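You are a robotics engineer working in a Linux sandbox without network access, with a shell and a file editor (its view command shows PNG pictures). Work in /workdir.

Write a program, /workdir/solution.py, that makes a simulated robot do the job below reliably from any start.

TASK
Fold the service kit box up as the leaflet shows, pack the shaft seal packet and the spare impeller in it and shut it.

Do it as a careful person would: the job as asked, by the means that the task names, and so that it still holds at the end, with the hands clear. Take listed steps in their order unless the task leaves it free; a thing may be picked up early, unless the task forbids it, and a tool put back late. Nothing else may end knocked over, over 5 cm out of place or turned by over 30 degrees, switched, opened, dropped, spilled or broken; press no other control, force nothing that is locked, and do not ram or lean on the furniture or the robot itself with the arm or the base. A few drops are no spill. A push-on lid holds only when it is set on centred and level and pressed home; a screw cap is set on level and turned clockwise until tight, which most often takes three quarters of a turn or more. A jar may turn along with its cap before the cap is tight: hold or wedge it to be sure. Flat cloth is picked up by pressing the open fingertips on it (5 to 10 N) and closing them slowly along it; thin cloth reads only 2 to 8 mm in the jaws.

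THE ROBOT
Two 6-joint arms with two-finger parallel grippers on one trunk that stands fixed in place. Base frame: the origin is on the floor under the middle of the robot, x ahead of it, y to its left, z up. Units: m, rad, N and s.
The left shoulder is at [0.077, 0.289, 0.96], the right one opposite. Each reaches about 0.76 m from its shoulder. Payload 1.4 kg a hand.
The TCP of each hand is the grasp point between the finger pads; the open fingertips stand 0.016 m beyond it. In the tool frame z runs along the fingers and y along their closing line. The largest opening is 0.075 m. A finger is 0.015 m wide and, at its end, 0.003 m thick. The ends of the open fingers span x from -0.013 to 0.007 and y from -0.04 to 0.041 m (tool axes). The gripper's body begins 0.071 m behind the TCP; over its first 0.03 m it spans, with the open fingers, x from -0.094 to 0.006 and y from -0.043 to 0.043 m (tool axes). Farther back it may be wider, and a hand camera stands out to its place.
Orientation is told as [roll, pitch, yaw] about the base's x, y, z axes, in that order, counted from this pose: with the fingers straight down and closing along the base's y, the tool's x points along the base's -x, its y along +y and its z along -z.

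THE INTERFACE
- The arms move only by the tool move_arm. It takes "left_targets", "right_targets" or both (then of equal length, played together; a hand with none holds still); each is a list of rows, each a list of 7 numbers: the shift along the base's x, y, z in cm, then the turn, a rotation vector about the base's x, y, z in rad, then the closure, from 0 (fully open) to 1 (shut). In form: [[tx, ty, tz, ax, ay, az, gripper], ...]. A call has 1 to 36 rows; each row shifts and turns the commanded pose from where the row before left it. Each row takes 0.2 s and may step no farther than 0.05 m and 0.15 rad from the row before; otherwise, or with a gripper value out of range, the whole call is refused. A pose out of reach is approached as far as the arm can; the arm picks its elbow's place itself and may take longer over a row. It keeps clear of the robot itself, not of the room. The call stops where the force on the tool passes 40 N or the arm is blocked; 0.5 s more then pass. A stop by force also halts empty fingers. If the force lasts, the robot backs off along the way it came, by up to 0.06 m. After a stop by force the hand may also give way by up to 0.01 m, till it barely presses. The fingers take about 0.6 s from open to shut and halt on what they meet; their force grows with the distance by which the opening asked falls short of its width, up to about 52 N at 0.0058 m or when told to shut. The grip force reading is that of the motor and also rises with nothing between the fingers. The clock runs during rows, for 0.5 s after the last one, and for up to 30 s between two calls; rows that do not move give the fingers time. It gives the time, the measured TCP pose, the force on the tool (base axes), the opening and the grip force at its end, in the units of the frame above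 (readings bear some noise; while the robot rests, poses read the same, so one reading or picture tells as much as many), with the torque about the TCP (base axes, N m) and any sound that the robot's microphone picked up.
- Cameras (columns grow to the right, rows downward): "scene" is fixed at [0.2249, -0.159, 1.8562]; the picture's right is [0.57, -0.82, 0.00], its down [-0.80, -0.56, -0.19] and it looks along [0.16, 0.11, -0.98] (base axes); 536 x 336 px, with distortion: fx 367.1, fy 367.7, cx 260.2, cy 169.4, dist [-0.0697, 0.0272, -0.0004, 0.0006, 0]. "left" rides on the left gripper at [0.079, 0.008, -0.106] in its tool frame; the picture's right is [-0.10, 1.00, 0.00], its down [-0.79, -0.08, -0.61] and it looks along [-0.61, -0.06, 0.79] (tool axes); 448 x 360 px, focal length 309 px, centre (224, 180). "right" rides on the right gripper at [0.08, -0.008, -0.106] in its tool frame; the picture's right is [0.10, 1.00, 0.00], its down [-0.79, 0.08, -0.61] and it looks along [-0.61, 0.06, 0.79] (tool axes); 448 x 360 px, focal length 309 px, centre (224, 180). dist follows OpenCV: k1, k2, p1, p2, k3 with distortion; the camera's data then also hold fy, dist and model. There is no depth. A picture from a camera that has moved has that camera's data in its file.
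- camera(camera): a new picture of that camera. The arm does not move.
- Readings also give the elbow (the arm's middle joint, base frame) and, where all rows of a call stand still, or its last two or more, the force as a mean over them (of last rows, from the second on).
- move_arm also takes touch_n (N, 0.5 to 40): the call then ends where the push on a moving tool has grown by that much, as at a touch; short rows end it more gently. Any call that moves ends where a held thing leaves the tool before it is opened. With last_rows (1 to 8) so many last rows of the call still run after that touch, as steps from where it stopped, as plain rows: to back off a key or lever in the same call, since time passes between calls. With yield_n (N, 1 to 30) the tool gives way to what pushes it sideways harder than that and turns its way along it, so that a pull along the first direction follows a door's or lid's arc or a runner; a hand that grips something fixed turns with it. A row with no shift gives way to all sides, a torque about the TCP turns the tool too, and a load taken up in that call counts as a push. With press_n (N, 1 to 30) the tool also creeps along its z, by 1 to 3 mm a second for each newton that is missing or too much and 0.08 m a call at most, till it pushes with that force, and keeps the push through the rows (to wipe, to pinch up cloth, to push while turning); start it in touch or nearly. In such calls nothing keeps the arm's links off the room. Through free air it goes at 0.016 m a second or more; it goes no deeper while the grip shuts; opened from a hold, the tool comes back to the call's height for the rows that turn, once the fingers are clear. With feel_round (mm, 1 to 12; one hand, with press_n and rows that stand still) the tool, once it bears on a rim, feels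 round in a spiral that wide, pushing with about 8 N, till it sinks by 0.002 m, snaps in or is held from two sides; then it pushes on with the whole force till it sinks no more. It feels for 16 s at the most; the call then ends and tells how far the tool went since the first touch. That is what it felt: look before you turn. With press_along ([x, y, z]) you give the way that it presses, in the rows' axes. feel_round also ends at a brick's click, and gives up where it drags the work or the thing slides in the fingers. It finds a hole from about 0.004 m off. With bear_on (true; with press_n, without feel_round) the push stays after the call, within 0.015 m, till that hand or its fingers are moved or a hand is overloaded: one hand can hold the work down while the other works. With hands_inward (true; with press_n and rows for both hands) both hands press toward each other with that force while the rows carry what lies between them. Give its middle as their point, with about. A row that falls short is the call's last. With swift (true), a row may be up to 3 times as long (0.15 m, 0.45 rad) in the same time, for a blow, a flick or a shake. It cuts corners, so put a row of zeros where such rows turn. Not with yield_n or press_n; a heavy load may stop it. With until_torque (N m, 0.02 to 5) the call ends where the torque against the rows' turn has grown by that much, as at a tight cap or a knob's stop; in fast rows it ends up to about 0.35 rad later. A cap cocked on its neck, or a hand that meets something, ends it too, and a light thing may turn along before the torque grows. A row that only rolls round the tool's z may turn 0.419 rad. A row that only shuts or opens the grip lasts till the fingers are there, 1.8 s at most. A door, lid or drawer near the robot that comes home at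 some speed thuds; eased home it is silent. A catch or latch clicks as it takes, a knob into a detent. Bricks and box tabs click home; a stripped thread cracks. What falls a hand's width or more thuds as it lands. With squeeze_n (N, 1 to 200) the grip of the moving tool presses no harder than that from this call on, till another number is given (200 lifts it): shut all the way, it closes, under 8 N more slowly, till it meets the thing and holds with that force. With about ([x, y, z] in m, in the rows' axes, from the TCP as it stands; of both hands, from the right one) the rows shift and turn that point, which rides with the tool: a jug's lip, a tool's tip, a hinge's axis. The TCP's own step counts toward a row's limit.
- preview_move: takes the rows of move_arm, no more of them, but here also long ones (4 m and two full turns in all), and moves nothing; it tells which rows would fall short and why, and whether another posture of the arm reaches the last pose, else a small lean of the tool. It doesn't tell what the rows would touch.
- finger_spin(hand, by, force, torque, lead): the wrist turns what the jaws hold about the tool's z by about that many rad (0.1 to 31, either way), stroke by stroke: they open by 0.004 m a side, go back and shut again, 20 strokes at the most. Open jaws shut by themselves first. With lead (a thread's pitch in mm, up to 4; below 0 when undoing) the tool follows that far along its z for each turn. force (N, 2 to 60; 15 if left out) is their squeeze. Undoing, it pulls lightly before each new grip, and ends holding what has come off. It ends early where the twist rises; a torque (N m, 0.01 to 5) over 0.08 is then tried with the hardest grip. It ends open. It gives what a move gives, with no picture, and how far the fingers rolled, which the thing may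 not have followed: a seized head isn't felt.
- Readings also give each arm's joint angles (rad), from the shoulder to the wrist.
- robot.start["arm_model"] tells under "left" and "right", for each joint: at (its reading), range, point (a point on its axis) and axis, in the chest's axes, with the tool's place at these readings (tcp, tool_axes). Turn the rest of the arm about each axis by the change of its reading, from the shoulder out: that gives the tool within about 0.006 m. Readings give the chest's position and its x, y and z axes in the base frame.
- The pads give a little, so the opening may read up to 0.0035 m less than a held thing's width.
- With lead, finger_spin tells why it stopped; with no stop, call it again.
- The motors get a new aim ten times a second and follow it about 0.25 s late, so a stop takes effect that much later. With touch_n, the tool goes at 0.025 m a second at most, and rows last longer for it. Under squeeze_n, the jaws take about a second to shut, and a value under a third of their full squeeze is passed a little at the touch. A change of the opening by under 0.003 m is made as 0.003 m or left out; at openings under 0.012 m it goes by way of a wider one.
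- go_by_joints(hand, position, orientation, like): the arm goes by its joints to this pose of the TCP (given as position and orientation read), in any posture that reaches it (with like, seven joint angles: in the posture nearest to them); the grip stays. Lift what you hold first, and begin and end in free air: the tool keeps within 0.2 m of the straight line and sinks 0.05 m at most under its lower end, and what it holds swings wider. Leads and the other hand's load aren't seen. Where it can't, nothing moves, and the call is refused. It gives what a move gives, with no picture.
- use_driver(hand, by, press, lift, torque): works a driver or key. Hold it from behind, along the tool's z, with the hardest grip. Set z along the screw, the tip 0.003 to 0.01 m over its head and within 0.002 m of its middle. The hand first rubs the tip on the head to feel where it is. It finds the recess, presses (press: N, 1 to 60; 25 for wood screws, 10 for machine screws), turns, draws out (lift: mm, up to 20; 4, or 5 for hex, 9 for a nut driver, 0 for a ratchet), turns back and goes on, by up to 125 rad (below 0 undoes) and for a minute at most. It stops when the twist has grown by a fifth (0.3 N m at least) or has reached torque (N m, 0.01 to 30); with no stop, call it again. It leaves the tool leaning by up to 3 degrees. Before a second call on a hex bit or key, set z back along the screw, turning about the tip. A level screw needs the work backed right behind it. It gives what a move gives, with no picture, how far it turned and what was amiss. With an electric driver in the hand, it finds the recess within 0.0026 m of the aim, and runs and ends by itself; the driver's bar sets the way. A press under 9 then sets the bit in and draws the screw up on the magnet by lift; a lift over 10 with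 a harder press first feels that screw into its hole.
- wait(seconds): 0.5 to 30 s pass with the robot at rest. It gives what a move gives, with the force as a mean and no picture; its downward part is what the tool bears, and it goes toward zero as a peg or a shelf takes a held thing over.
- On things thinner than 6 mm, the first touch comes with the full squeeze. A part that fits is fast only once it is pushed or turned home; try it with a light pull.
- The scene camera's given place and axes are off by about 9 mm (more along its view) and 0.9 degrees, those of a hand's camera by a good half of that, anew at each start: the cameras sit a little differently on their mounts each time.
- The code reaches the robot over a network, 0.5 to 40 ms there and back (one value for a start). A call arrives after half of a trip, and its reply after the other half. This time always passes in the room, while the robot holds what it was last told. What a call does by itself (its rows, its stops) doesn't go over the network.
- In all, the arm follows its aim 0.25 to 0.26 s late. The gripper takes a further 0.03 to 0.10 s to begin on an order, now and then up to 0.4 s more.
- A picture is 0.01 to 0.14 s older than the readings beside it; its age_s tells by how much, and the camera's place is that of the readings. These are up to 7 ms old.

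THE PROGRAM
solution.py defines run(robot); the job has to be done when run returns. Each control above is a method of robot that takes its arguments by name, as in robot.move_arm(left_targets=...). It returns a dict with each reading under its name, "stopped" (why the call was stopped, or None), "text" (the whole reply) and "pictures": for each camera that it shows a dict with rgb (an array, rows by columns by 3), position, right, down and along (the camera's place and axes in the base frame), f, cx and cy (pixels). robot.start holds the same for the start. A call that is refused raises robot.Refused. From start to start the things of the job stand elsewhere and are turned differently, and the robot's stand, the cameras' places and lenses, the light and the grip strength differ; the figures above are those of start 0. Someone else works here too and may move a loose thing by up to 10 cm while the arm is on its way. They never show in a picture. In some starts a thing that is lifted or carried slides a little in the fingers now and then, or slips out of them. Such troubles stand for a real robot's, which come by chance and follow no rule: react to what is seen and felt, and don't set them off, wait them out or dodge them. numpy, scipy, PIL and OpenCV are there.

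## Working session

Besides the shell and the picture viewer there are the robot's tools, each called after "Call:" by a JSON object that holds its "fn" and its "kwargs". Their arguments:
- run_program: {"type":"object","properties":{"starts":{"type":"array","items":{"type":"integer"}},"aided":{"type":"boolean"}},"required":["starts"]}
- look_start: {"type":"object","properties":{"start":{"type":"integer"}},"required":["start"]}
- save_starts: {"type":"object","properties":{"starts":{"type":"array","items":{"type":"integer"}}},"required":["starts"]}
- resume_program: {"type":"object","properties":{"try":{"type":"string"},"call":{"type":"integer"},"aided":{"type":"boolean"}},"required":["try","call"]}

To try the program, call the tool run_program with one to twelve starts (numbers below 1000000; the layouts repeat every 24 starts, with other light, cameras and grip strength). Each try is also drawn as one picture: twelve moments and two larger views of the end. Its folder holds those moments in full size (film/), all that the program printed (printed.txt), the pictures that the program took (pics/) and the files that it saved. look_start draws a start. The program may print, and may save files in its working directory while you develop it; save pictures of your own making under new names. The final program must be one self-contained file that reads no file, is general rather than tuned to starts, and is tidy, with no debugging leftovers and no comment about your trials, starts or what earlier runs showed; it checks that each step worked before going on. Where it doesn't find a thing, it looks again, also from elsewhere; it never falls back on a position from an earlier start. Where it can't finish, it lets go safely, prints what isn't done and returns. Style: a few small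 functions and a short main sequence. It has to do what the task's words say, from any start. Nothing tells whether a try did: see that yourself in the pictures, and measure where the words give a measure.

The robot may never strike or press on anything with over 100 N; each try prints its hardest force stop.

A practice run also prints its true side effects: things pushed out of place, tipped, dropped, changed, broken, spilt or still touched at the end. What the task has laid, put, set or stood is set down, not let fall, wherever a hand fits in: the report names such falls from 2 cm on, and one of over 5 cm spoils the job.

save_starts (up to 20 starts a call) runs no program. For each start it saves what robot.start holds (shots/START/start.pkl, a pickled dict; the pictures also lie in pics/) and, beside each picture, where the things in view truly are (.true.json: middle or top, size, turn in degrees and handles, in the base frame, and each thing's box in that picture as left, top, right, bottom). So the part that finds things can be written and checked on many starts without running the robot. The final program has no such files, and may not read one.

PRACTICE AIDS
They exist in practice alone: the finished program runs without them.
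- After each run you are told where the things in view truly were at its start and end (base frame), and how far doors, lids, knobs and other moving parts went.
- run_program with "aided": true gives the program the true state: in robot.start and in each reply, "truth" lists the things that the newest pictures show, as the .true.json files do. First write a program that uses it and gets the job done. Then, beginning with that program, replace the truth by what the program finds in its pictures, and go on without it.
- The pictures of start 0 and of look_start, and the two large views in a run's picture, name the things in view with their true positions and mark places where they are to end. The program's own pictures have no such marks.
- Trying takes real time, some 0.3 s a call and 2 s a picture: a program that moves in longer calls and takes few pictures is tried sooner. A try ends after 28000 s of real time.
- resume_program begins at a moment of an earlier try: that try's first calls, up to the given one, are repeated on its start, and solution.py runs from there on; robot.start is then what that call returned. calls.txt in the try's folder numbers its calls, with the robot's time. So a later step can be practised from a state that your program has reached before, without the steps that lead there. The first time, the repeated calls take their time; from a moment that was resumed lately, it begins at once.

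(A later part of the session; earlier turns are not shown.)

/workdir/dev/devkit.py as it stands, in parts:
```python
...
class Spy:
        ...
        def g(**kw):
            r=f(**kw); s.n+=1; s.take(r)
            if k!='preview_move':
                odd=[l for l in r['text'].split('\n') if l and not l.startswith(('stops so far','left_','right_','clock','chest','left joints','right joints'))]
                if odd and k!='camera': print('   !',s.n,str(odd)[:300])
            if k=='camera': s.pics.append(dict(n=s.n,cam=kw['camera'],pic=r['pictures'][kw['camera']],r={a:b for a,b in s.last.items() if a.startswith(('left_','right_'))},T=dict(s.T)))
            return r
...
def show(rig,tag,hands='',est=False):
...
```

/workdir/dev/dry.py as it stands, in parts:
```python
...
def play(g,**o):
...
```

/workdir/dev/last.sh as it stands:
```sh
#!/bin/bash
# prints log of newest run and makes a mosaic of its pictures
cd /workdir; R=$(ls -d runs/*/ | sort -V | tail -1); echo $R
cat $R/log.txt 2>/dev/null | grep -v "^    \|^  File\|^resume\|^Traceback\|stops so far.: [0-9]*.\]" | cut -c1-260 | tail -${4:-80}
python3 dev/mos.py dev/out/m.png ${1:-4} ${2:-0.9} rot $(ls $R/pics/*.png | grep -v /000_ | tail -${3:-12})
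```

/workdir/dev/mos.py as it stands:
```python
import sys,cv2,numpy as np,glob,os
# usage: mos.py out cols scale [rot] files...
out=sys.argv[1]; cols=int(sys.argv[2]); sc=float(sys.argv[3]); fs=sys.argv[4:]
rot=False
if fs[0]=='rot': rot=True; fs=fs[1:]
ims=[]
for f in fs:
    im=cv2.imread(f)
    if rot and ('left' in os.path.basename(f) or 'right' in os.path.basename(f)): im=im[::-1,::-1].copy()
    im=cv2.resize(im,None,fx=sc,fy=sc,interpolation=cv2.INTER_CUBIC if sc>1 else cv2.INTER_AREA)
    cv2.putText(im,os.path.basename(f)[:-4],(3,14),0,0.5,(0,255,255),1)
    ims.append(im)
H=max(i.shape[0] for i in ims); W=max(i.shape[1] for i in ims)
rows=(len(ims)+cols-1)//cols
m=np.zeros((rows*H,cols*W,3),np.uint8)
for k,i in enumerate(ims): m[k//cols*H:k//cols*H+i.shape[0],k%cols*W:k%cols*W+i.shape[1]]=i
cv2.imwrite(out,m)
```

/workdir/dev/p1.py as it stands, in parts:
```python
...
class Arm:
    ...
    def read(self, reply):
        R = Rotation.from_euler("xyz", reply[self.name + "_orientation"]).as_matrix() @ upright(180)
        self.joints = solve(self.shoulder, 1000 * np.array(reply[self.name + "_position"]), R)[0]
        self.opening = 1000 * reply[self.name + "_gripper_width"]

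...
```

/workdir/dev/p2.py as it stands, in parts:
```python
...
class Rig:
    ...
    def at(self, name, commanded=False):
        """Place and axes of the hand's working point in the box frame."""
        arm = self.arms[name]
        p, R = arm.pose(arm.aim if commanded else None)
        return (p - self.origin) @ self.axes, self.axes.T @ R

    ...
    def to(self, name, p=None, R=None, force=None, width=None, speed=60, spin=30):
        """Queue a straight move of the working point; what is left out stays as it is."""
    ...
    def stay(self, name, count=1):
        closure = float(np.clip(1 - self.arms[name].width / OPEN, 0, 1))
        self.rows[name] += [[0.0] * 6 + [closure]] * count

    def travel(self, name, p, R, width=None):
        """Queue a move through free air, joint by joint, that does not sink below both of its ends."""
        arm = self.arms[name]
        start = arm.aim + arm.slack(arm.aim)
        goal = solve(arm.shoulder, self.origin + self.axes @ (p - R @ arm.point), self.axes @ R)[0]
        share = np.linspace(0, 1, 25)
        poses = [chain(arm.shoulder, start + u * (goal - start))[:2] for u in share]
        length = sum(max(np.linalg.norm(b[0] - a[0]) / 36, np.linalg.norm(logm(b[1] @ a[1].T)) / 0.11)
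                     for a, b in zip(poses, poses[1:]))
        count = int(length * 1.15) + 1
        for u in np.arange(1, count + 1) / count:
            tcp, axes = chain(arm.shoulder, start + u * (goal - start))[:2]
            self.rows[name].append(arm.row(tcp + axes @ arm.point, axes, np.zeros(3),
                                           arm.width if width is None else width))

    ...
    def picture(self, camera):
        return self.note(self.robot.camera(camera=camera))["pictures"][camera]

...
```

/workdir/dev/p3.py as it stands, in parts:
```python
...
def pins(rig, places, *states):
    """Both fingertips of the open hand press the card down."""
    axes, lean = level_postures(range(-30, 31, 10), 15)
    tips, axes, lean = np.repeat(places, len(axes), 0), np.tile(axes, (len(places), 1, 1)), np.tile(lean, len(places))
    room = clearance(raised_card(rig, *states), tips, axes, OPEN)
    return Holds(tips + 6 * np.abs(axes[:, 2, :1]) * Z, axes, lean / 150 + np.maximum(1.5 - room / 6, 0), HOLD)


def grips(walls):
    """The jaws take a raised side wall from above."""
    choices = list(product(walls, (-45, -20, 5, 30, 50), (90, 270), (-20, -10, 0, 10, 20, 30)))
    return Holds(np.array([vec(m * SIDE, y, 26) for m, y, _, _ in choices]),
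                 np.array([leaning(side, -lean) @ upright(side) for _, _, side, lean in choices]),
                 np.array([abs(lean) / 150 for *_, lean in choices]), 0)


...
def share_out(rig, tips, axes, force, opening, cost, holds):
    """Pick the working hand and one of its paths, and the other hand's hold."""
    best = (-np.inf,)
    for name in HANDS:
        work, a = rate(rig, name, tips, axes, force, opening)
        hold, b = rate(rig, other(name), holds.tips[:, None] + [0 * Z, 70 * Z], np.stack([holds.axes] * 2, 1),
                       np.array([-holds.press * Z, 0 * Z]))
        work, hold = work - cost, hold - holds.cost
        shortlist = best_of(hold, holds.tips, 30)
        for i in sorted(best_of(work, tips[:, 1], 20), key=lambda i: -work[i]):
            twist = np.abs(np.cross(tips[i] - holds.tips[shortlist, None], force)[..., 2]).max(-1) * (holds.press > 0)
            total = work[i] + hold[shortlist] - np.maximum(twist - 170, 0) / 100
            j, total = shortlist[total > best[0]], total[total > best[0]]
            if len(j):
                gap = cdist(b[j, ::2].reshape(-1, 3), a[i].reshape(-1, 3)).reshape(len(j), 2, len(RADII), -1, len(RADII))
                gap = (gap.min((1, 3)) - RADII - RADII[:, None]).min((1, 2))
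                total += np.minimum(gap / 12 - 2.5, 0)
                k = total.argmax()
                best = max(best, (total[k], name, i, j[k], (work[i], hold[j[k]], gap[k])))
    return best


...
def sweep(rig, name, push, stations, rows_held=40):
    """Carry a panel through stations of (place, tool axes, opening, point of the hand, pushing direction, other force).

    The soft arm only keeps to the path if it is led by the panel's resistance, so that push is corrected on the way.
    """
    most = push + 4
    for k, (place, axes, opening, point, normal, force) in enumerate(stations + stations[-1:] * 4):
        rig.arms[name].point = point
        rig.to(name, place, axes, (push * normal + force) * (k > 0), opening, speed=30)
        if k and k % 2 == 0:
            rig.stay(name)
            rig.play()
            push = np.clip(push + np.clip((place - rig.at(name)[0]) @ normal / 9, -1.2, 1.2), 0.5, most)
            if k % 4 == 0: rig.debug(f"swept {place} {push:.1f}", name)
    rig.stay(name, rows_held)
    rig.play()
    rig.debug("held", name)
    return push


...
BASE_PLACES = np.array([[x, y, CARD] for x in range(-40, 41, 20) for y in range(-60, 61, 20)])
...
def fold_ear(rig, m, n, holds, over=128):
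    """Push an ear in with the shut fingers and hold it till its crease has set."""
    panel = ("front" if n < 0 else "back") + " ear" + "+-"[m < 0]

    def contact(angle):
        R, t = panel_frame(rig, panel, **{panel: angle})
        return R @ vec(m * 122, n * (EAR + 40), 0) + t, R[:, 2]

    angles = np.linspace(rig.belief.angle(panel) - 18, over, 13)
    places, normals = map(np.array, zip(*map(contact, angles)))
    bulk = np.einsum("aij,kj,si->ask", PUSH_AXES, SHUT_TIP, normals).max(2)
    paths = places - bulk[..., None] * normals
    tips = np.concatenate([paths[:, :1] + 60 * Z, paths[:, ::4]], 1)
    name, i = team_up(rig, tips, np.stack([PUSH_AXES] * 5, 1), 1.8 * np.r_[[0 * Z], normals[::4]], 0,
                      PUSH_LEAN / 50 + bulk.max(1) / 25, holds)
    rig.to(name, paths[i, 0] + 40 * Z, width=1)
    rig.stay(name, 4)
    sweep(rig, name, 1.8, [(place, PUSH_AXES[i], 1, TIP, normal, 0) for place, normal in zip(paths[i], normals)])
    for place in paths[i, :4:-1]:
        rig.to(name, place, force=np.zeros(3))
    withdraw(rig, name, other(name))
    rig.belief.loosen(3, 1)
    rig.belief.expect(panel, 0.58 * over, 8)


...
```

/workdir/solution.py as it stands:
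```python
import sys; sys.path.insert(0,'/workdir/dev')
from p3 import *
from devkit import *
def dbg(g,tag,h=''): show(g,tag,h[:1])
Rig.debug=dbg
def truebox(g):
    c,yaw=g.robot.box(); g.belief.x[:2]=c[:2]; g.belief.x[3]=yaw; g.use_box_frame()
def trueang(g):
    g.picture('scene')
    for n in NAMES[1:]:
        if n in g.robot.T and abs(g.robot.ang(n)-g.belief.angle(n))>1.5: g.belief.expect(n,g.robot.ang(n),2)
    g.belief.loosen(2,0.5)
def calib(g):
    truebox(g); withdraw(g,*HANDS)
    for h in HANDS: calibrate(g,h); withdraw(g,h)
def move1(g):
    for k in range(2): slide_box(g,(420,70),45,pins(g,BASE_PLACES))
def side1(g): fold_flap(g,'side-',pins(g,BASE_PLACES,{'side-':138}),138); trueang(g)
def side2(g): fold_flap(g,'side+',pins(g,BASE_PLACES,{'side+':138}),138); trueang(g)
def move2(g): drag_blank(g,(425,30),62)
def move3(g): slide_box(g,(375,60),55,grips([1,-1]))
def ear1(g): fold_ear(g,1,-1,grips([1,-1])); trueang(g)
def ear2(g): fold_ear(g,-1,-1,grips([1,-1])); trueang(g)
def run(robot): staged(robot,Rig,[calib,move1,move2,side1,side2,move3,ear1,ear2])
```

View /workdir/runs/062_start21/film.png

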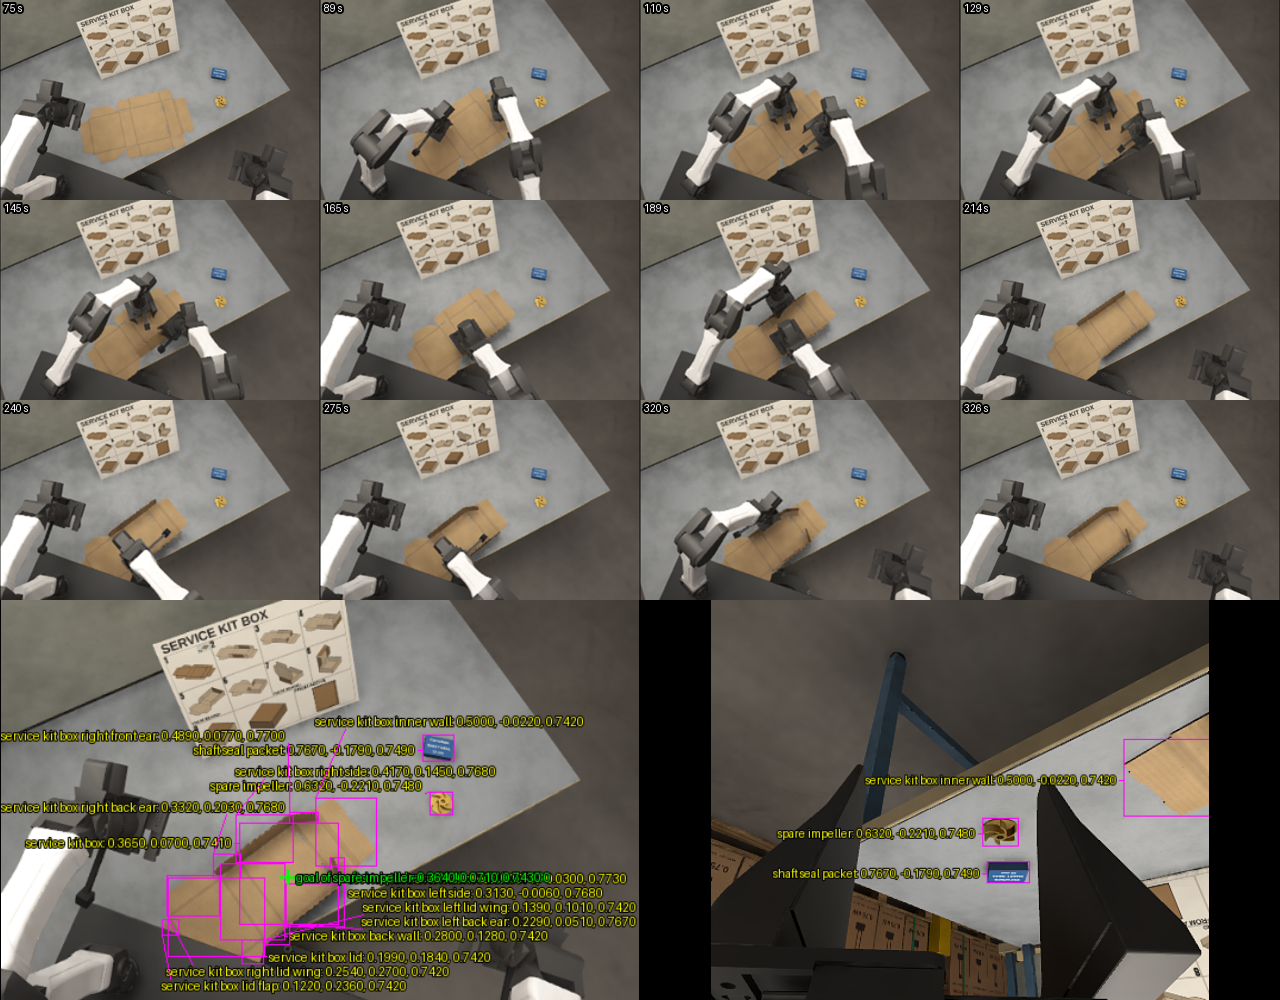

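View /workdir/start0/pics/000_scene.png

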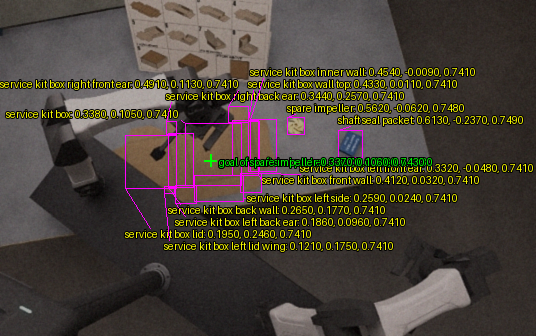

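```bash
cd /workdir; sed -i 's/np.maximum(twist - 170, 0) \/ 100/np.maximum(twist - 250, 0) \/ 100/' dev/p3.py
python3 - <<'E'
s=open('solution.py').read()
s=s.replace("def ear1(g): fold_ear(g,1,-1,grips([1,-1])); trueang(g)","def ear1(g): fold_ear(g,1,-1,pins(g,BASE_PLACES,{'front ear+':128})); trueang(g)")
s=s.replace("def ear2(g): fold_ear(g,-1,-1,grips([1,-1])); trueang(g)","def ear2(g): fold_ear(g,-1,-1,pins(g,BASE_PLACES,{'front ear-':128})); trueang(g)")
open('solution.py','w').write(s)
E
rm dev/ck/062_start21_ear*; python3 dev/dry.py 062_start21_move3 ear1 ear2
```

```text
left [ 0.   0.8 31. ] z [-1.5 -2.7 -9.5] x [-5.1  8.4 -1.5] hold [-40. -60.   6.] [ 5.  -0.  -8.7] [-8.7  0.  -5. ]
look 1
== ear1 0.5
right [ 0.   0.7 31.8] z [ 1.4  0.  -9.9] x [ 0. 10.  0.] hold [20.  0.  6.] [-4.8 -1.3 -8.7] [ 8.4  2.2 -5. ]
look 1
== ear2 1.1
```

Call:
{"fn": "resume_program", "kwargs": {"try": "062_start21", "call": 108, "aided": true}}

```text
start 21: the program ran to its end; ended at 330 s after 38 calls; force stops 0; side effects: none; picture: runs/063_start21/film.png
truly, at the start (base frame, m): service kit box middle [0.501, 0.055, 0.741], turned 19.0 degrees; shaft seal packet middle [0.767, -0.179, 0.749], turned -83.0 degrees; service kit box inside top [0.5, 0.056, 0.743], turned 19.0 degrees; spare impeller middle [0.632, -0.221, 0.748], turned -42.0 degrees; service kit box lid flap middle [0.407, 0.334, 0.741], turned to 0.0 degrees (shut 90.0, open 0.0); service kit box left front ear middle [0.426, -0.079, 0.741], turned to -0.0 degrees (shut 90.0, open 0.0); service kit box lid middle [0.436, 0.245, 0.741], turned to 0.0 degrees (shut 90.0, open 0.0); service kit box left side middle [0.393, 0.018, 0.741], turned to -0.0 degrees (shut 90.0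, open 0.0); service kit box left lid wing middle [0.339, 0.216, 0.741], turned to 0.0 degrees (shut 90.0, open 0.0); service kit box right lid wing middle [0.532, 0.281, 0.741], turned to 0.0 degrees (shut 90.0, open 0.0); service kit box inner wall middle [0.552, -0.1, 0.741], turned to -0.0 degrees (shut 90.0, open 0.0); service kit box wall top middle [0.543, -0.072, 0.741], turned to -0.0 degrees (shut 90.0, open 0.0); service kit box front wall middle [0.534, -0.043, 0.741], turned to -0.0 degrees (shut 90.0, open 0.0); service kit box left back ear middle [0.361, 0.116, 0.741], turned to 0.0 degrees (shut 90.0, open 0.0); service kit box back wall middle [0.468, 0.152, 0.741], turned to -0.0 degrees (shut 90.0, open 0.0); service kit box right back ear middle [0.575, 0.188, 0.741], turned to 0.0 degrees (shut 90.0, open 0.0)
truly, at the end (base frame, m): service kit box middle [0.373, 0.069, 0.741], turned 56.0 degrees; shaft seal packet middle [0.767, -0.179, 0.749], turned -83.0 degrees; service kit box inside top [0.371, 0.07, 0.743], turned 56.0 degrees; spare impeller middle [0.632, -0.221, 0.748], turned -42.0 degrees; service kit box right lid wing middle [0.261, 0.269, 0.742], turned to 0.5 degrees (shut 90.0, open 0.0); service kit box right back ear middle [0.339, 0.202, 0.768], turned to -1.1 degrees (shut 90.0, open 0.0); service kit box lid middle [0.206, 0.182, 0.742], turned to -0.0 degrees (shut 90.0, open 0.0); service kit box lid flap middle [0.129, 0.234, 0.742], turned to 0.3 degrees (shut 90.0, open 0.0); service kit box back wall middle [0.287, 0.127, 0.742], turned to 0.0 degrees (shut 90.0, open 0.0); service kit box right side middle [0.424, 0.145, 0.768], turned to 80.6 degrees (shut 90.0, open 0.0); service kit box left front ear middle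 [0.406, -0.064, 0.767], turned to -1.5 degrees (shut 90.0, open 0.0); service kit box left back ear middle [0.236, 0.05, 0.767], turned to -1.1 degrees (shut 90.0, open 0.0); service kit box left lid wing middle [0.146, 0.099, 0.742], turned to 0.3 degrees (shut 90.0, open 0.0); service kit box left side middle [0.322, -0.006, 0.768], turned to 79.1 degrees (shut 90.0, open 0.0); service kit box right front ear middle [0.509, 0.087, 0.768], turned to 0.1 degrees (shut 90.0, open 0.0); service kit box inner wall middle [0.508, -0.022, 0.742], turned to -0.0 degrees (shut 90.0, open 0.0)
truly, parts that move: service kit box lid flap turns from 90 (shut) to 0 (open) degrees: 0 at the start, 0 to 0.3 on the way, 0.3 at the end; service kit box left front ear turns from 90 (shut) to 0 (open) degrees: -0 at the start, -2.6 to 0.4 on the way, -1.5 at the end; service kit box lid turns from 90 (shut) to 0 (open) degrees: 0 at the start, -0.1 to 0 on the way, -0 at the end; service kit box left side turns from 90 (shut) to 0 (open) degrees: -0 at the start, -0 to 135.7 on the way, 79.1 at the end; service kit box left lid wing turns from 90 (shut) to 0 (open) degrees: 0 at the start, 0 to 0.4 on the way, 0.3 at the end; service kit box right lid wing turns from 90 (shut) to 0 (open) degrees: 0 at the start, 0 to 0.6 on the way, 0.5 at the end; service kit box inner wall turns from 90 (shut) to 0 (open) degrees: -0 at the start, -0 to -0 on the way, -0 at the end; service kit box wall top turns from 90 (shut) to 0 (open) degrees: -0 at the start, -0 to 0.2 on the way, 0.2 at the end
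```

```bash
cd /workdir; dev/last.sh 4 0.9 12 120
```

```text
runs/063_start21/
left [ 0.   0.8 31. ] z [-1.5 -2.7 -9.5] x [-5.1  8.4 -1.5] hold [-40. -60.   6.] [ 5.  -0.  -8.7] [-8.7  0.  -5. ]
111 hold 1.00 r:-46,-58,1 P0,0,-17 w74.6 g0 box[373  69 741] 56 t0 fe-=-1 s-=80 be-=-1 be+=-1 s+=81 fe+=-1
look 1.0
115 swept [  84.4 -114.8   37.9] 0.5 l:80,-115,51 P-0,-0,-3 w0.0 g15 s+=99 fe+=7
117 swept [ 56.6 -94.9  42.8] 0.5 l:57,-83,36 P-0,1,2 w0.0 g15 s+=81 fe+=0
119 swept [ 52.  -61.   43.6] 0.5 l:55,-58,41 P-0,0,1 w0.0 g16
121 swept [ 52.  -61.   43.6] 0.5 l:55,-58,41 P-0,0,1 w0.0 g16
123 held l:55,-57,41 P-0,0,1 w0.0 g15
127 == ear1 box[373  69 741] 56 t0 s-=80 s+=81 | est[377.6  58.6 744.4  55.5] s-=80 s+=80
right [ 0.1  0.6 40.8] z [ 2.7  1.5 -9.5] x [4.6 8.4 2.7] hold [ 40. -60.   6.] [-5.   0.  -8.7] [ 8.7  0.  -5. ]
130 hold 0.99 l:41,-58,3 P-0,1,-18 w74.6 g0
look 0.97
134 swept [ -79.8 -111.8   38.8] 0.5 r:-76,-112,41 P1,0,-2 w0.0 g23
136 swept [-55.7 -88.5  43.2] 0.5 r:-56,-87,42 P0,0,-1 w0.0 g22
138 swept [-55.2 -57.3  43.3] 0.5 r:-58,-55,42 P1,0,-1 w0.0 g23
140 swept [-55.2 -57.3  43.3] 0.5 r:-58,-55,42 P0,0,-1 w0.0 g22
142 held r:-58,-55,42 P1,0,-1 w0.0 g23
146 == ear2 box[373  69 741] 56 t0 s-=79 s+=81 | est[378.3  61.2 744.3  55.3] s-=80 s+=80 fe-=-2
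```

```bash
cd /workdir; python3 - <<'E'
s=open('dev/p3.py').read()
s=s.replace("""        if k and k % 2 == 0:
            rig.stay(name)
            rig.play()
""","""        if k % 2 == 0:
            rig.stay(name)
            rig.play()
""")
s=s.replace("""            push = np.clip(push + np.clip((place - rig.at(name)[0]) @ normal / 9, -1.2, 1.2), 0.5, most)
            if k % 4 == 0: rig.debug(f"swept {place} {push:.1f}", name)""","""            push = np.clip(push + (k > 0) * np.clip((place - rig.at(name)[0]) @ normal / 9, -1.2, 1.2), 0.5, most)
            rig.debug(f"swept {place} {push:.1f}", name)""")
open('dev/p3.py','w').write(s)
s=open('solution.py').read()
s=s.replace("def dbg(g,tag,h=''): show(g,tag,h[:1])","def dbg(g,tag,h=''):\n    if tag.startswith(SNAP): g.picture(h)\n    show(g,tag,h[:1])\nSNAP=('swept',)")
s=s.replace(",ear1,ear2]",",ear1]")
open('solution.py','w').write(s)
E
rm dev/ck/063*
```

```text
(no output)
```

Call:
{"fn": "resume_program", "kwargs": {"try": "062_start21", "call": 108, "aided": true}}

```text
start 21: the program ran to its end; ended at 280 s after 29 calls; force stops 0; side effects: none; picture: runs/064_start21/film.png
truly, at the start (base frame, m): service kit box middle [0.501, 0.055, 0.741], turned 19.0 degrees; shaft seal packet middle [0.767, -0.179, 0.749], turned -83.0 degrees; service kit box inside top [0.5, 0.056, 0.743], turned 19.0 degrees; spare impeller middle [0.632, -0.221, 0.748], turned -42.0 degrees; service kit box lid flap middle [0.407, 0.334, 0.741], turned to 0.0 degrees (shut 90.0, open 0.0); service kit box left front ear middle [0.426, -0.079, 0.741], turned to -0.0 degrees (shut 90.0, open 0.0); service kit box lid middle [0.436, 0.245, 0.741], turned to 0.0 degrees (shut 90.0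, open 0.0); service kit box left side middle [0.393, 0.018, 0.741], turned to -0.0 degrees (shut 90.0, open 0.0); service kit box left lid wing middle [0.339, 0.216, 0.741], turned to 0.0 degrees (shut 90.0, open 0.0); service kit box right lid wing middle [0.532, 0.281, 0.741], turned to 0.0 degrees (shut 90.0, open 0.0); service kit box inner wall middle [0.552, -0.1, 0.741], turned to -0.0 degrees (shut 90.0, open 0.0); service kit box wall top middle [0.543, -0.072, 0.741], turned to -0.0 degrees (shut 90.0, open 0.0); service kit box front wall middle [0.534, -0.043, 0.741], turned to -0.0 degrees (shut 90.0, open 0.0); service kit box left back ear middle [0.361, 0.116, 0.741], turned to 0.0 degrees (shut 90.0, open 0.0); service kit box back wall middle [0.468, 0.152, 0.741], turned to -0.0 degrees (shut 90.0, open 0.0); service kit box right back ear middle [0.575, 0.188, 0.741], turned to 0.0 degrees (shut 90.0, open 0.0)
truly, at the end (base frame, m): service kit box middle [0.371, 0.069, 0.742], turned 57.0 degrees; shaft seal packet middle [0.767, -0.179, 0.749], turned -83.0 degrees; service kit box inside top [0.37, 0.07, 0.743], turned 57.0 degrees; spare impeller middle [0.632, -0.221, 0.748], turned -42.0 degrees; service kit box right lid wing middle [0.257, 0.267, 0.742], turned to 0.5 degrees (shut 90.0, open 0.0); service kit box right back ear middle [0.336, 0.202, 0.768], turned to -1.1 degrees (shut 90.0, open 0.0); service kit box lid middle [0.203, 0.18, 0.742], turned to -0.0 degrees (shut 90.0, open 0.0); service kit box lid flap middle [0.125, 0.232, 0.742], turned to 0.3 degrees (shut 90.0, open 0.0); service kit box right side middle [0.421, 0.145, 0.768], turned to 80.9 degrees (shut 90.0, open 0.0); service kit box back wall middle [0.285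, 0.126, 0.742], turned to 0.0 degrees (shut 90.0, open 0.0); service kit box left front ear middle [0.406, -0.064, 0.768], turned to -1.1 degrees (shut 90.0, open 0.0); service kit box left back ear middle [0.235, 0.049, 0.768], turned to -1.1 degrees (shut 90.0, open 0.0); service kit box left lid wing middle [0.144, 0.097, 0.742], turned to 0.3 degrees (shut 90.0, open 0.0); service kit box right front ear middle [0.473, 0.077, 0.772], turned to 75.1 degrees (shut 90.0, open 0.0); service kit box left side middle [0.321, -0.007, 0.768], turned to 80.0 degrees (shut 90.0, open 0.0); service kit box inner wall middle [0.507, -0.02, 0.742], turned to -0.0 degrees (shut 90.0, open 0.0)
truly, parts that move: service kit box lid flap turns from 90 (shut) to 0 (open) degrees: 0 at the start, 0 to 0.3 on the way, 0.3 at the end; service kit box left front ear turns from 90 (shut) to 0 (open) degrees: -0 at the start, -1.1 to -0 on the way, -1.1 at the end; service kit box lid turns from 90 (shut) to 0 (open) degrees: 0 at the start, 0 to 0 on the way, -0 at the end; service kit box left side turns from 90 (shut) to 0 (open) degrees: -0 at the start, -0 to 80.1 on the way, 80 at the end; service kit box left lid wing turns from 90 (shut) to 0 (open) degrees: 0 at the start, 0 to 0.4 on the way, 0.3 at the end; service kit box right lid wing turns from 90 (shut) to 0 (open) degrees: 0 at the start, 0 to 0.5 on the way, 0.5 at the end; service kit box inner wall turns from 90 (shut) to 0 (open) degrees: -0 at the start, -0 to -0 on the way, -0 at the end; service kit box wall top turns from 90 (shut) to 0 (open) degrees: -0 at the start, -0 to 0.4 on the way, 0.4 at the end
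```

```bash
cd /workdir; dev/last.sh 4 0.9 12 120
```

```text
runs/064_start21/
left [ 0.   0.8 31. ] z [-1.5 -2.7 -9.5] x [-5.1  8.4 -1.5] hold [-40. -60.   6.] [ 5.  -0.  -8.7] [-8.7  0.  -5. ]
111 hold 0.97 r:-46,-59,1 P0,0,-18 w74.5 g0 box[373  69 741] 56 t0 fe-=-1 s-=80 be-=-1 be+=-1 s+=81 fe+=-1
look 1.0
115 swept [ 114.6 -108.    32.6] 1.8 l:115,-109,32 P-0,0,-1 w0.0 g14 s+=65
117 swept [ 101.3 -114.4   34.9] 1.0 l:94,-110,33 P-1,0,0 w0.0 g14 s+=85 fe+=4
119 swept [  84.4 -114.8   37.9] 1.0 l:86,-111,33 P-1,0,1 w0.0 g14 s+=90 fe+=11
121 swept [  67.4 -106.4   40.9] 1.7 l:76,-108,36 P-2,1,1 w0.0 g13 s+=94 fe+=27
123 swept [ 56.6 -94.9  42.8] 2.9 l:75,-106,36 P-3,4,2 w0.0 g13
125 swept [ 50.5 -79.8  43.9] 2.9 l:66,-83,40 P-2,4,2 w0.0 g13 s+=92 fe+=87
127 swept [ 52.  -61.   43.6] 2.1 l:66,-63,42 P-0,2,1 w0.0 g14 fe+=135
129 swept [ 52.  -61.   43.6] 1.3 l:64,-62,43 P-1,2,1 w0.0 g13 fe+=133
131 swept [ 52.  -61.   43.6] 0.8 l:61,-62,43 P-1,1,1 w0.0 g14 fe+=130
133 held l:61,-62,43 P-1,2,1 w0.0 g14 s+=91
137 == ear1 box[371  69 742] 57 t0 s-=80 s+=81 fe+=75 | est[377.4  58.6 744.4  55.4] s-=80 s+=80 fe+=74
```

View /workdir/dev/out/m.png

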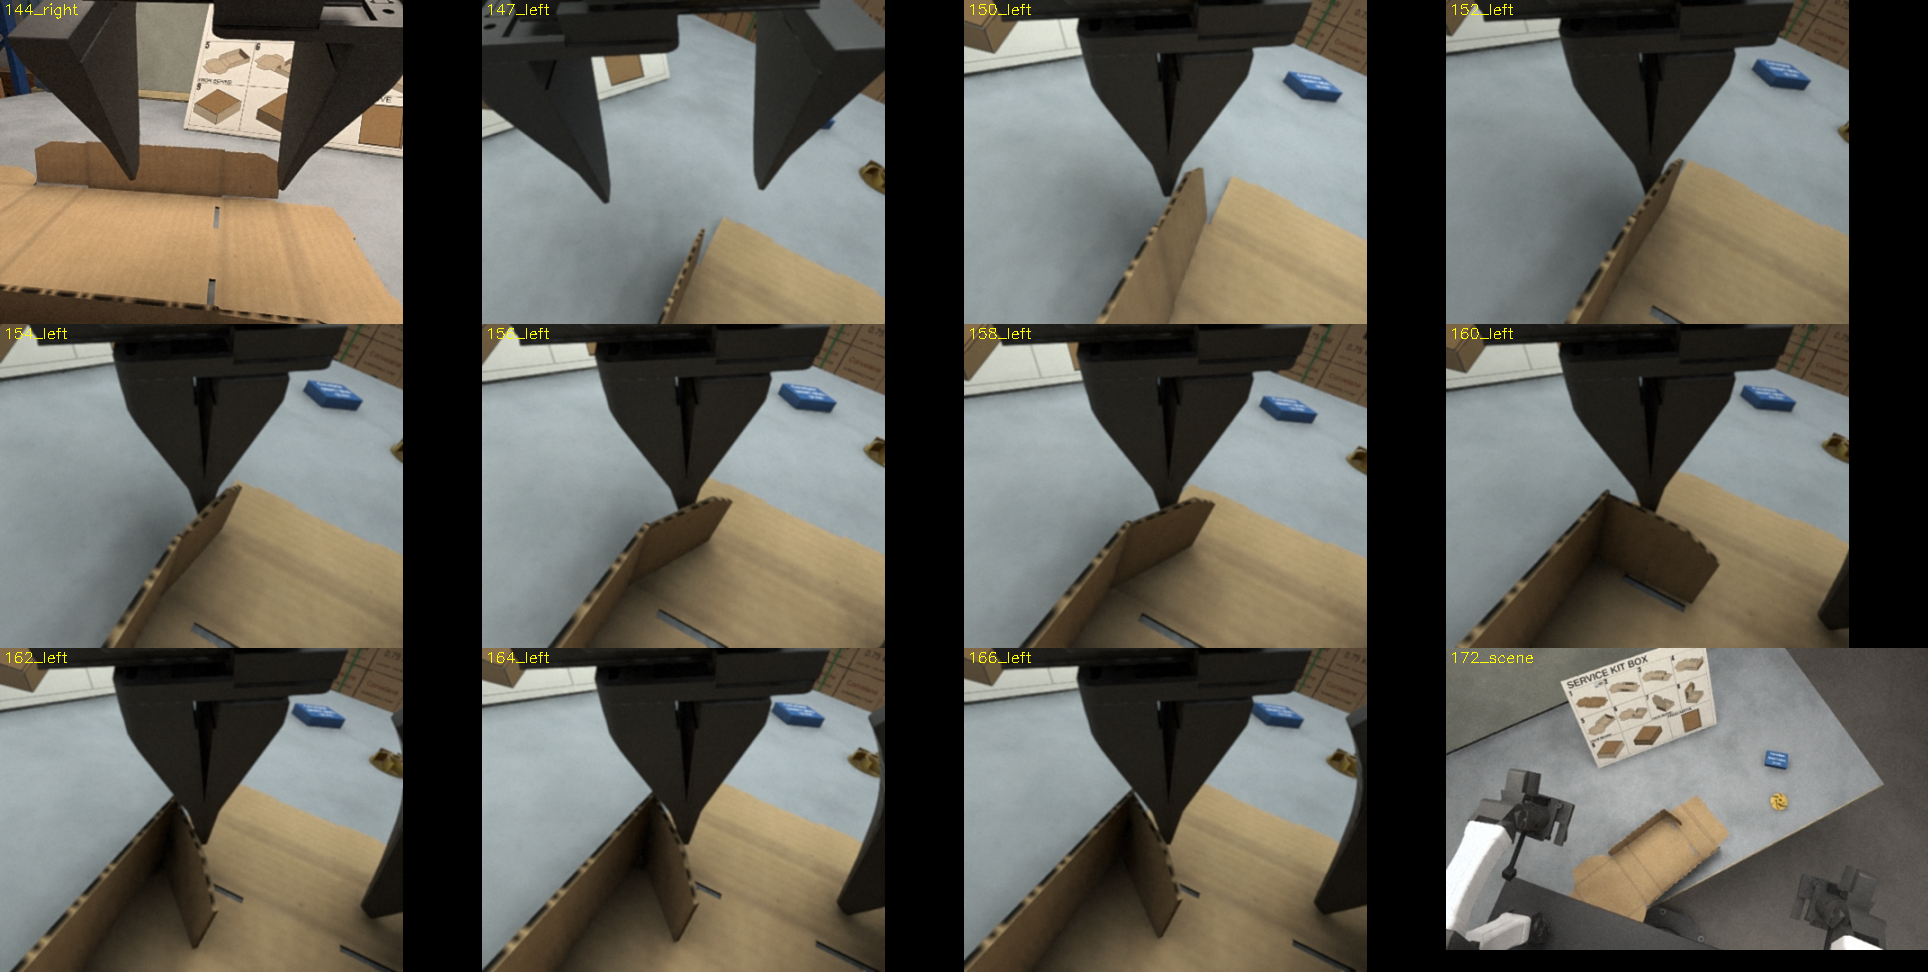

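```bash
cd /workdir; python3 - <<'E'
s=open('dev/p2.py').read()
s=s.replace('''    def travel(self, name, p, R, width=None):''','''    def jaws(self, name, width):
        """Queue a row that only works the jaws, which lasts till they are there."""
        self.stay(name)
        self.arms[name].width = width
        self.stay(name, 2)

    def travel(self, name, p, R, width=None):''')
open('dev/p2.py','w').write(s)
s=open('dev/p3.py').read()
s=s.replace('''    rig.to(name, paths[i, 0] + 40 * Z, width=1)
    rig.stay(name, 4)
''','''    rig.jaws(name, 1)
    rig.play(); rig.debug("shut", name)
''')
open('dev/p3.py','w').write(s)
s=open('solution.py').read()
s=s.replace(",ear1]",",ear1,ear2]").replace("SNAP=('swept',)","SNAP=('xx',)")
open('solution.py','w').write(s)
E
rm dev/ck/064*
```

```text
(no output)
```

Call:
{"fn": "resume_program", "kwargs": {"try": "062_start21", "call": 108, "aided": true}}

```text
start 21: the program ran to its end; ended at 337 s after 42 calls; force stops 0; side effects: none; picture: runs/065_start21/film.png
truly, at the start (base frame, m): service kit box middle [0.501, 0.055, 0.741], turned 19.0 degrees; shaft seal packet middle [0.767, -0.179, 0.749], turned -83.0 degrees; service kit box inside top [0.5, 0.056, 0.743], turned 19.0 degrees; spare impeller middle [0.632, -0.221, 0.748], turned -42.0 degrees; service kit box lid flap middle [0.407, 0.334, 0.741], turned to 0.0 degrees (shut 90.0, open 0.0); service kit box left front ear middle [0.426, -0.079, 0.741], turned to -0.0 degrees (shut 90.0, open 0.0); service kit box lid middle [0.436, 0.245, 0.741], turned to 0.0 degrees (shut 90.0, open 0.0); service kit box left side middle [0.393, 0.018, 0.741], turned to -0.0 degrees (shut 90.0, open 0.0); service kit box left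 lid wing middle [0.339, 0.216, 0.741], turned to 0.0 degrees (shut 90.0, open 0.0); service kit box right lid wing middle [0.532, 0.281, 0.741], turned to 0.0 degrees (shut 90.0, open 0.0); service kit box inner wall middle [0.552, -0.1, 0.741], turned to -0.0 degrees (shut 90.0, open 0.0); service kit box wall top middle [0.543, -0.072, 0.741], turned to -0.0 degrees (shut 90.0, open 0.0); service kit box front wall middle [0.534, -0.043, 0.741], turned to -0.0 degrees (shut 90.0, open 0.0); service kit box left back ear middle [0.361, 0.116, 0.741], turned to 0.0 degrees (shut 90.0, open 0.0); service kit box back wall middle [0.468, 0.152, 0.741], turned to -0.0 degrees (shut 90.0, open 0.0); service kit box right back ear middle [0.575, 0.188, 0.741], turned to 0.0 degrees (shut 90.0, open 0.0)
truly, at the end (base frame, m): service kit box middle [0.37, 0.069, 0.741], turned 57.0 degrees; shaft seal packet middle [0.767, -0.179, 0.749], turned -83.0 degrees; service kit box inside top [0.369, 0.07, 0.743], turned 57.0 degrees; spare impeller middle [0.632, -0.221, 0.748], turned -42.0 degrees; service kit box right lid wing middle [0.255, 0.267, 0.742], turned to 0.5 degrees (shut 90.0, open 0.0); service kit box right back ear middle [0.334, 0.202, 0.768], turned to -1.1 degrees (shut 90.0, open 0.0); service kit box lid middle [0.202, 0.179, 0.742], turned to -0.1 degrees (shut 90.0, open 0.0); service kit box lid flap middle [0.123, 0.23, 0.742], turned to 0.3 degrees (shut 90.0, open 0.0); service kit box right side middle [0.42, 0.145, 0.768], turned to 80.9 degrees (shut 90.0, open 0.0); service kit box back wall middle [0.284, 0.126, 0.742], turned to 0.0 degrees (shut 90.0, open 0.0); service kit box left back ear middle [0.234, 0.049, 0.768], turned to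 -1.0 degrees (shut 90.0, open 0.0); service kit box left lid wing middle [0.143, 0.095, 0.742], turned to 0.3 degrees (shut 90.0, open 0.0); service kit box left front ear middle [0.403, -0.027, 0.772], turned to 76.7 degrees (shut 90.0, open 0.0); service kit box right front ear middle [0.471, 0.078, 0.772], turned to 77.2 degrees (shut 90.0, open 0.0); service kit box left side middle [0.321, -0.007, 0.768], turned to 80.7 degrees (shut 90.0, open 0.0); service kit box front wall middle [0.457, 0.013, 0.742], turned to 0.1 degrees (shut 90.0, open 0.0)
truly, parts that move: service kit box lid flap turns from 90 (shut) to 0 (open) degrees: 0 at the start, 0 to 0.3 on the way, 0.3 at the end; service kit box left front ear turns from 90 (shut) to 0 (open) degrees: -0 at the start, -1.1 to 134 on the way, 76.7 at the end; service kit box lid turns from 90 (shut) to 0 (open) degrees: 0 at the start, -0.1 to 0 on the way, -0.1 at the end; service kit box left side turns from 90 (shut) to 0 (open) degrees: -0 at the start, -0 to 91.6 on the way, 80.7 at the end; service kit box left lid wing turns from 90 (shut) to 0 (open) degrees: 0 at the start, 0 to 0.4 on the way, 0.3 at the end; service kit box right lid wing turns from 90 (shut) to 0 (open) degrees: 0 at the start, 0 to 0.5 on the way, 0.5 at the end; service kit box inner wall turns from 90 (shut) to 0 (open) degrees: -0 at the start, -0 to -0 on the way, -0 at the end; service kit box wall top turns from 90 (shut) to 0 (open) degrees: -0 at the start, -0 to 0.4 on the way, 0.4 at the end
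```

```bash
cd /workdir; dev/last.sh 4 0.9 12 120
```

```text
runs/065_start21/
left [ 0.   0.8 31. ] z [-1.5 -2.7 -9.5] x [-5.1  8.4 -1.5] hold [-40. -60.   6.] [ 5.  -0.  -8.7] [-8.7  0.  -5. ]
111 hold 1.00 r:-47,-59,1 P1,0,-18 w74.5 g0 box[373  69 741] 56 t0 fe-=-1 s-=80 be-=-1 be+=-1 s+=81 fe+=-1
look 1.0
114 shut l:114,-108,93 P-0,0,-0 w0.0 g10
115 swept [ 114.6 -108.    32.6] 1.8 l:113,-109,33 P-0,0,0 w0.0 g10
116 swept [ 101.3 -114.4   34.9] 0.9 l:93,-110,33 P-1,0,1 w0.0 g10 s+=86 fe+=4
117 swept [  84.4 -114.8   37.9] 1.0 l:86,-111,33 P-1,0,1 w0.0 g10 s+=90 fe+=11
118 swept [  67.4 -106.4   40.9] 1.7 l:76,-108,35 P-2,1,1 w0.0 g10 s+=94 fe+=25
119 swept [ 56.6 -94.9  42.8] 2.9 l:76,-107,36 P-3,4,2 w0.0 g10
120 swept [ 50.5 -79.8  43.9] 3.4 l:69,-88,41 P-2,4,2 w0.0 g10 s+=92 fe+=62
121 swept [ 52.  -61.   43.6] 2.7 l:70,-67,42 P-1,3,1 w0.0 g10 box[370  69 741] 57 t0 fe+=130
122 swept [ 52.  -61.   43.6] 1.9 l:67,-63,42 P-1,2,1 w0.0 g10 fe+=137
123 swept [ 52.  -61.   43.6] 1.3 l:64,-63,43 P-1,2,1 w0.0 g10 fe+=133
125 held l:64,-63,43 P-1,2,1 w0.0 g10 s+=91
129 == ear1 box[370  69 742] 57 t0 s-=80 s+=81 fe+=77 | est[377.5  58.9 744.4  55.4] s-=80 s+=81 fe+=77
right [ 0.   0.7 31.8] z [ 1.4  0.  -9.9] x [ 0. 10.  0.] hold [20.  0.  6.] [-4.8 -1.3 -8.7] [ 8.4  2.2 -5. ]
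132 hold 0.90 l:21,3,4 P-0,0,-19 w74.6 g0
look 0.87
135 shut r:-122,-105,90 P0,0,-0 w0.0 g21
136 swept [-122.9 -105.4   30.9] 1.8 r:-122,-105,30 P0,0,-0 w0.0 g22
137 swept [-100.5 -114.3   35. ] 0.6 r:-89,-116,39 P1,0,-1 w0.0 g21 fe-=7 s-=84
138 swept [ -84.  -114.3   38.1] 0.5 r:-83,-115,39 P1,1,-2 w0.0 g21 fe-=10 s-=90
139 swept [ -67.6 -106.1   41.1] 1.2 r:-71,-111,39 P1,1,-1 w0.0 g21 fe-=25 s-=92
140 swept [-55.9 -89.7  43.2] 1.5 r:-57,-92,40 P1,1,0 w0.0 g22 fe-=66 s-=90
141 swept [-52.5 -72.8  43.8] 1.6 r:-55,-74,42 P0,2,-1 w0.0 g21 fe-=100 s-=88
142 swept [-55.  -57.6  43.4] 1.3 r:-61,-59,41 P0,2,-2 w0.0 g21 fe-=134
143 swept [-55.  -57.6  43.4] 1.0 r:-61,-59,41 P1,2,-2 w0.0 g21
144 swept [-55.  -57.6  43.4] 0.8 r:-61,-59,41 P1,1,-1 w0.0 g21
146 held r:-60,-59,42 P1,1,-1 w0.0 g22 fe-=130 s-=85
150 == ear2 box[370  69 741] 57 t0 fe-=77 s-=81 s+=81 fe+=77 | est[374.8  59.6 744.5  56.5] s-=80 s+=81 fe-=77 fe+=77
```

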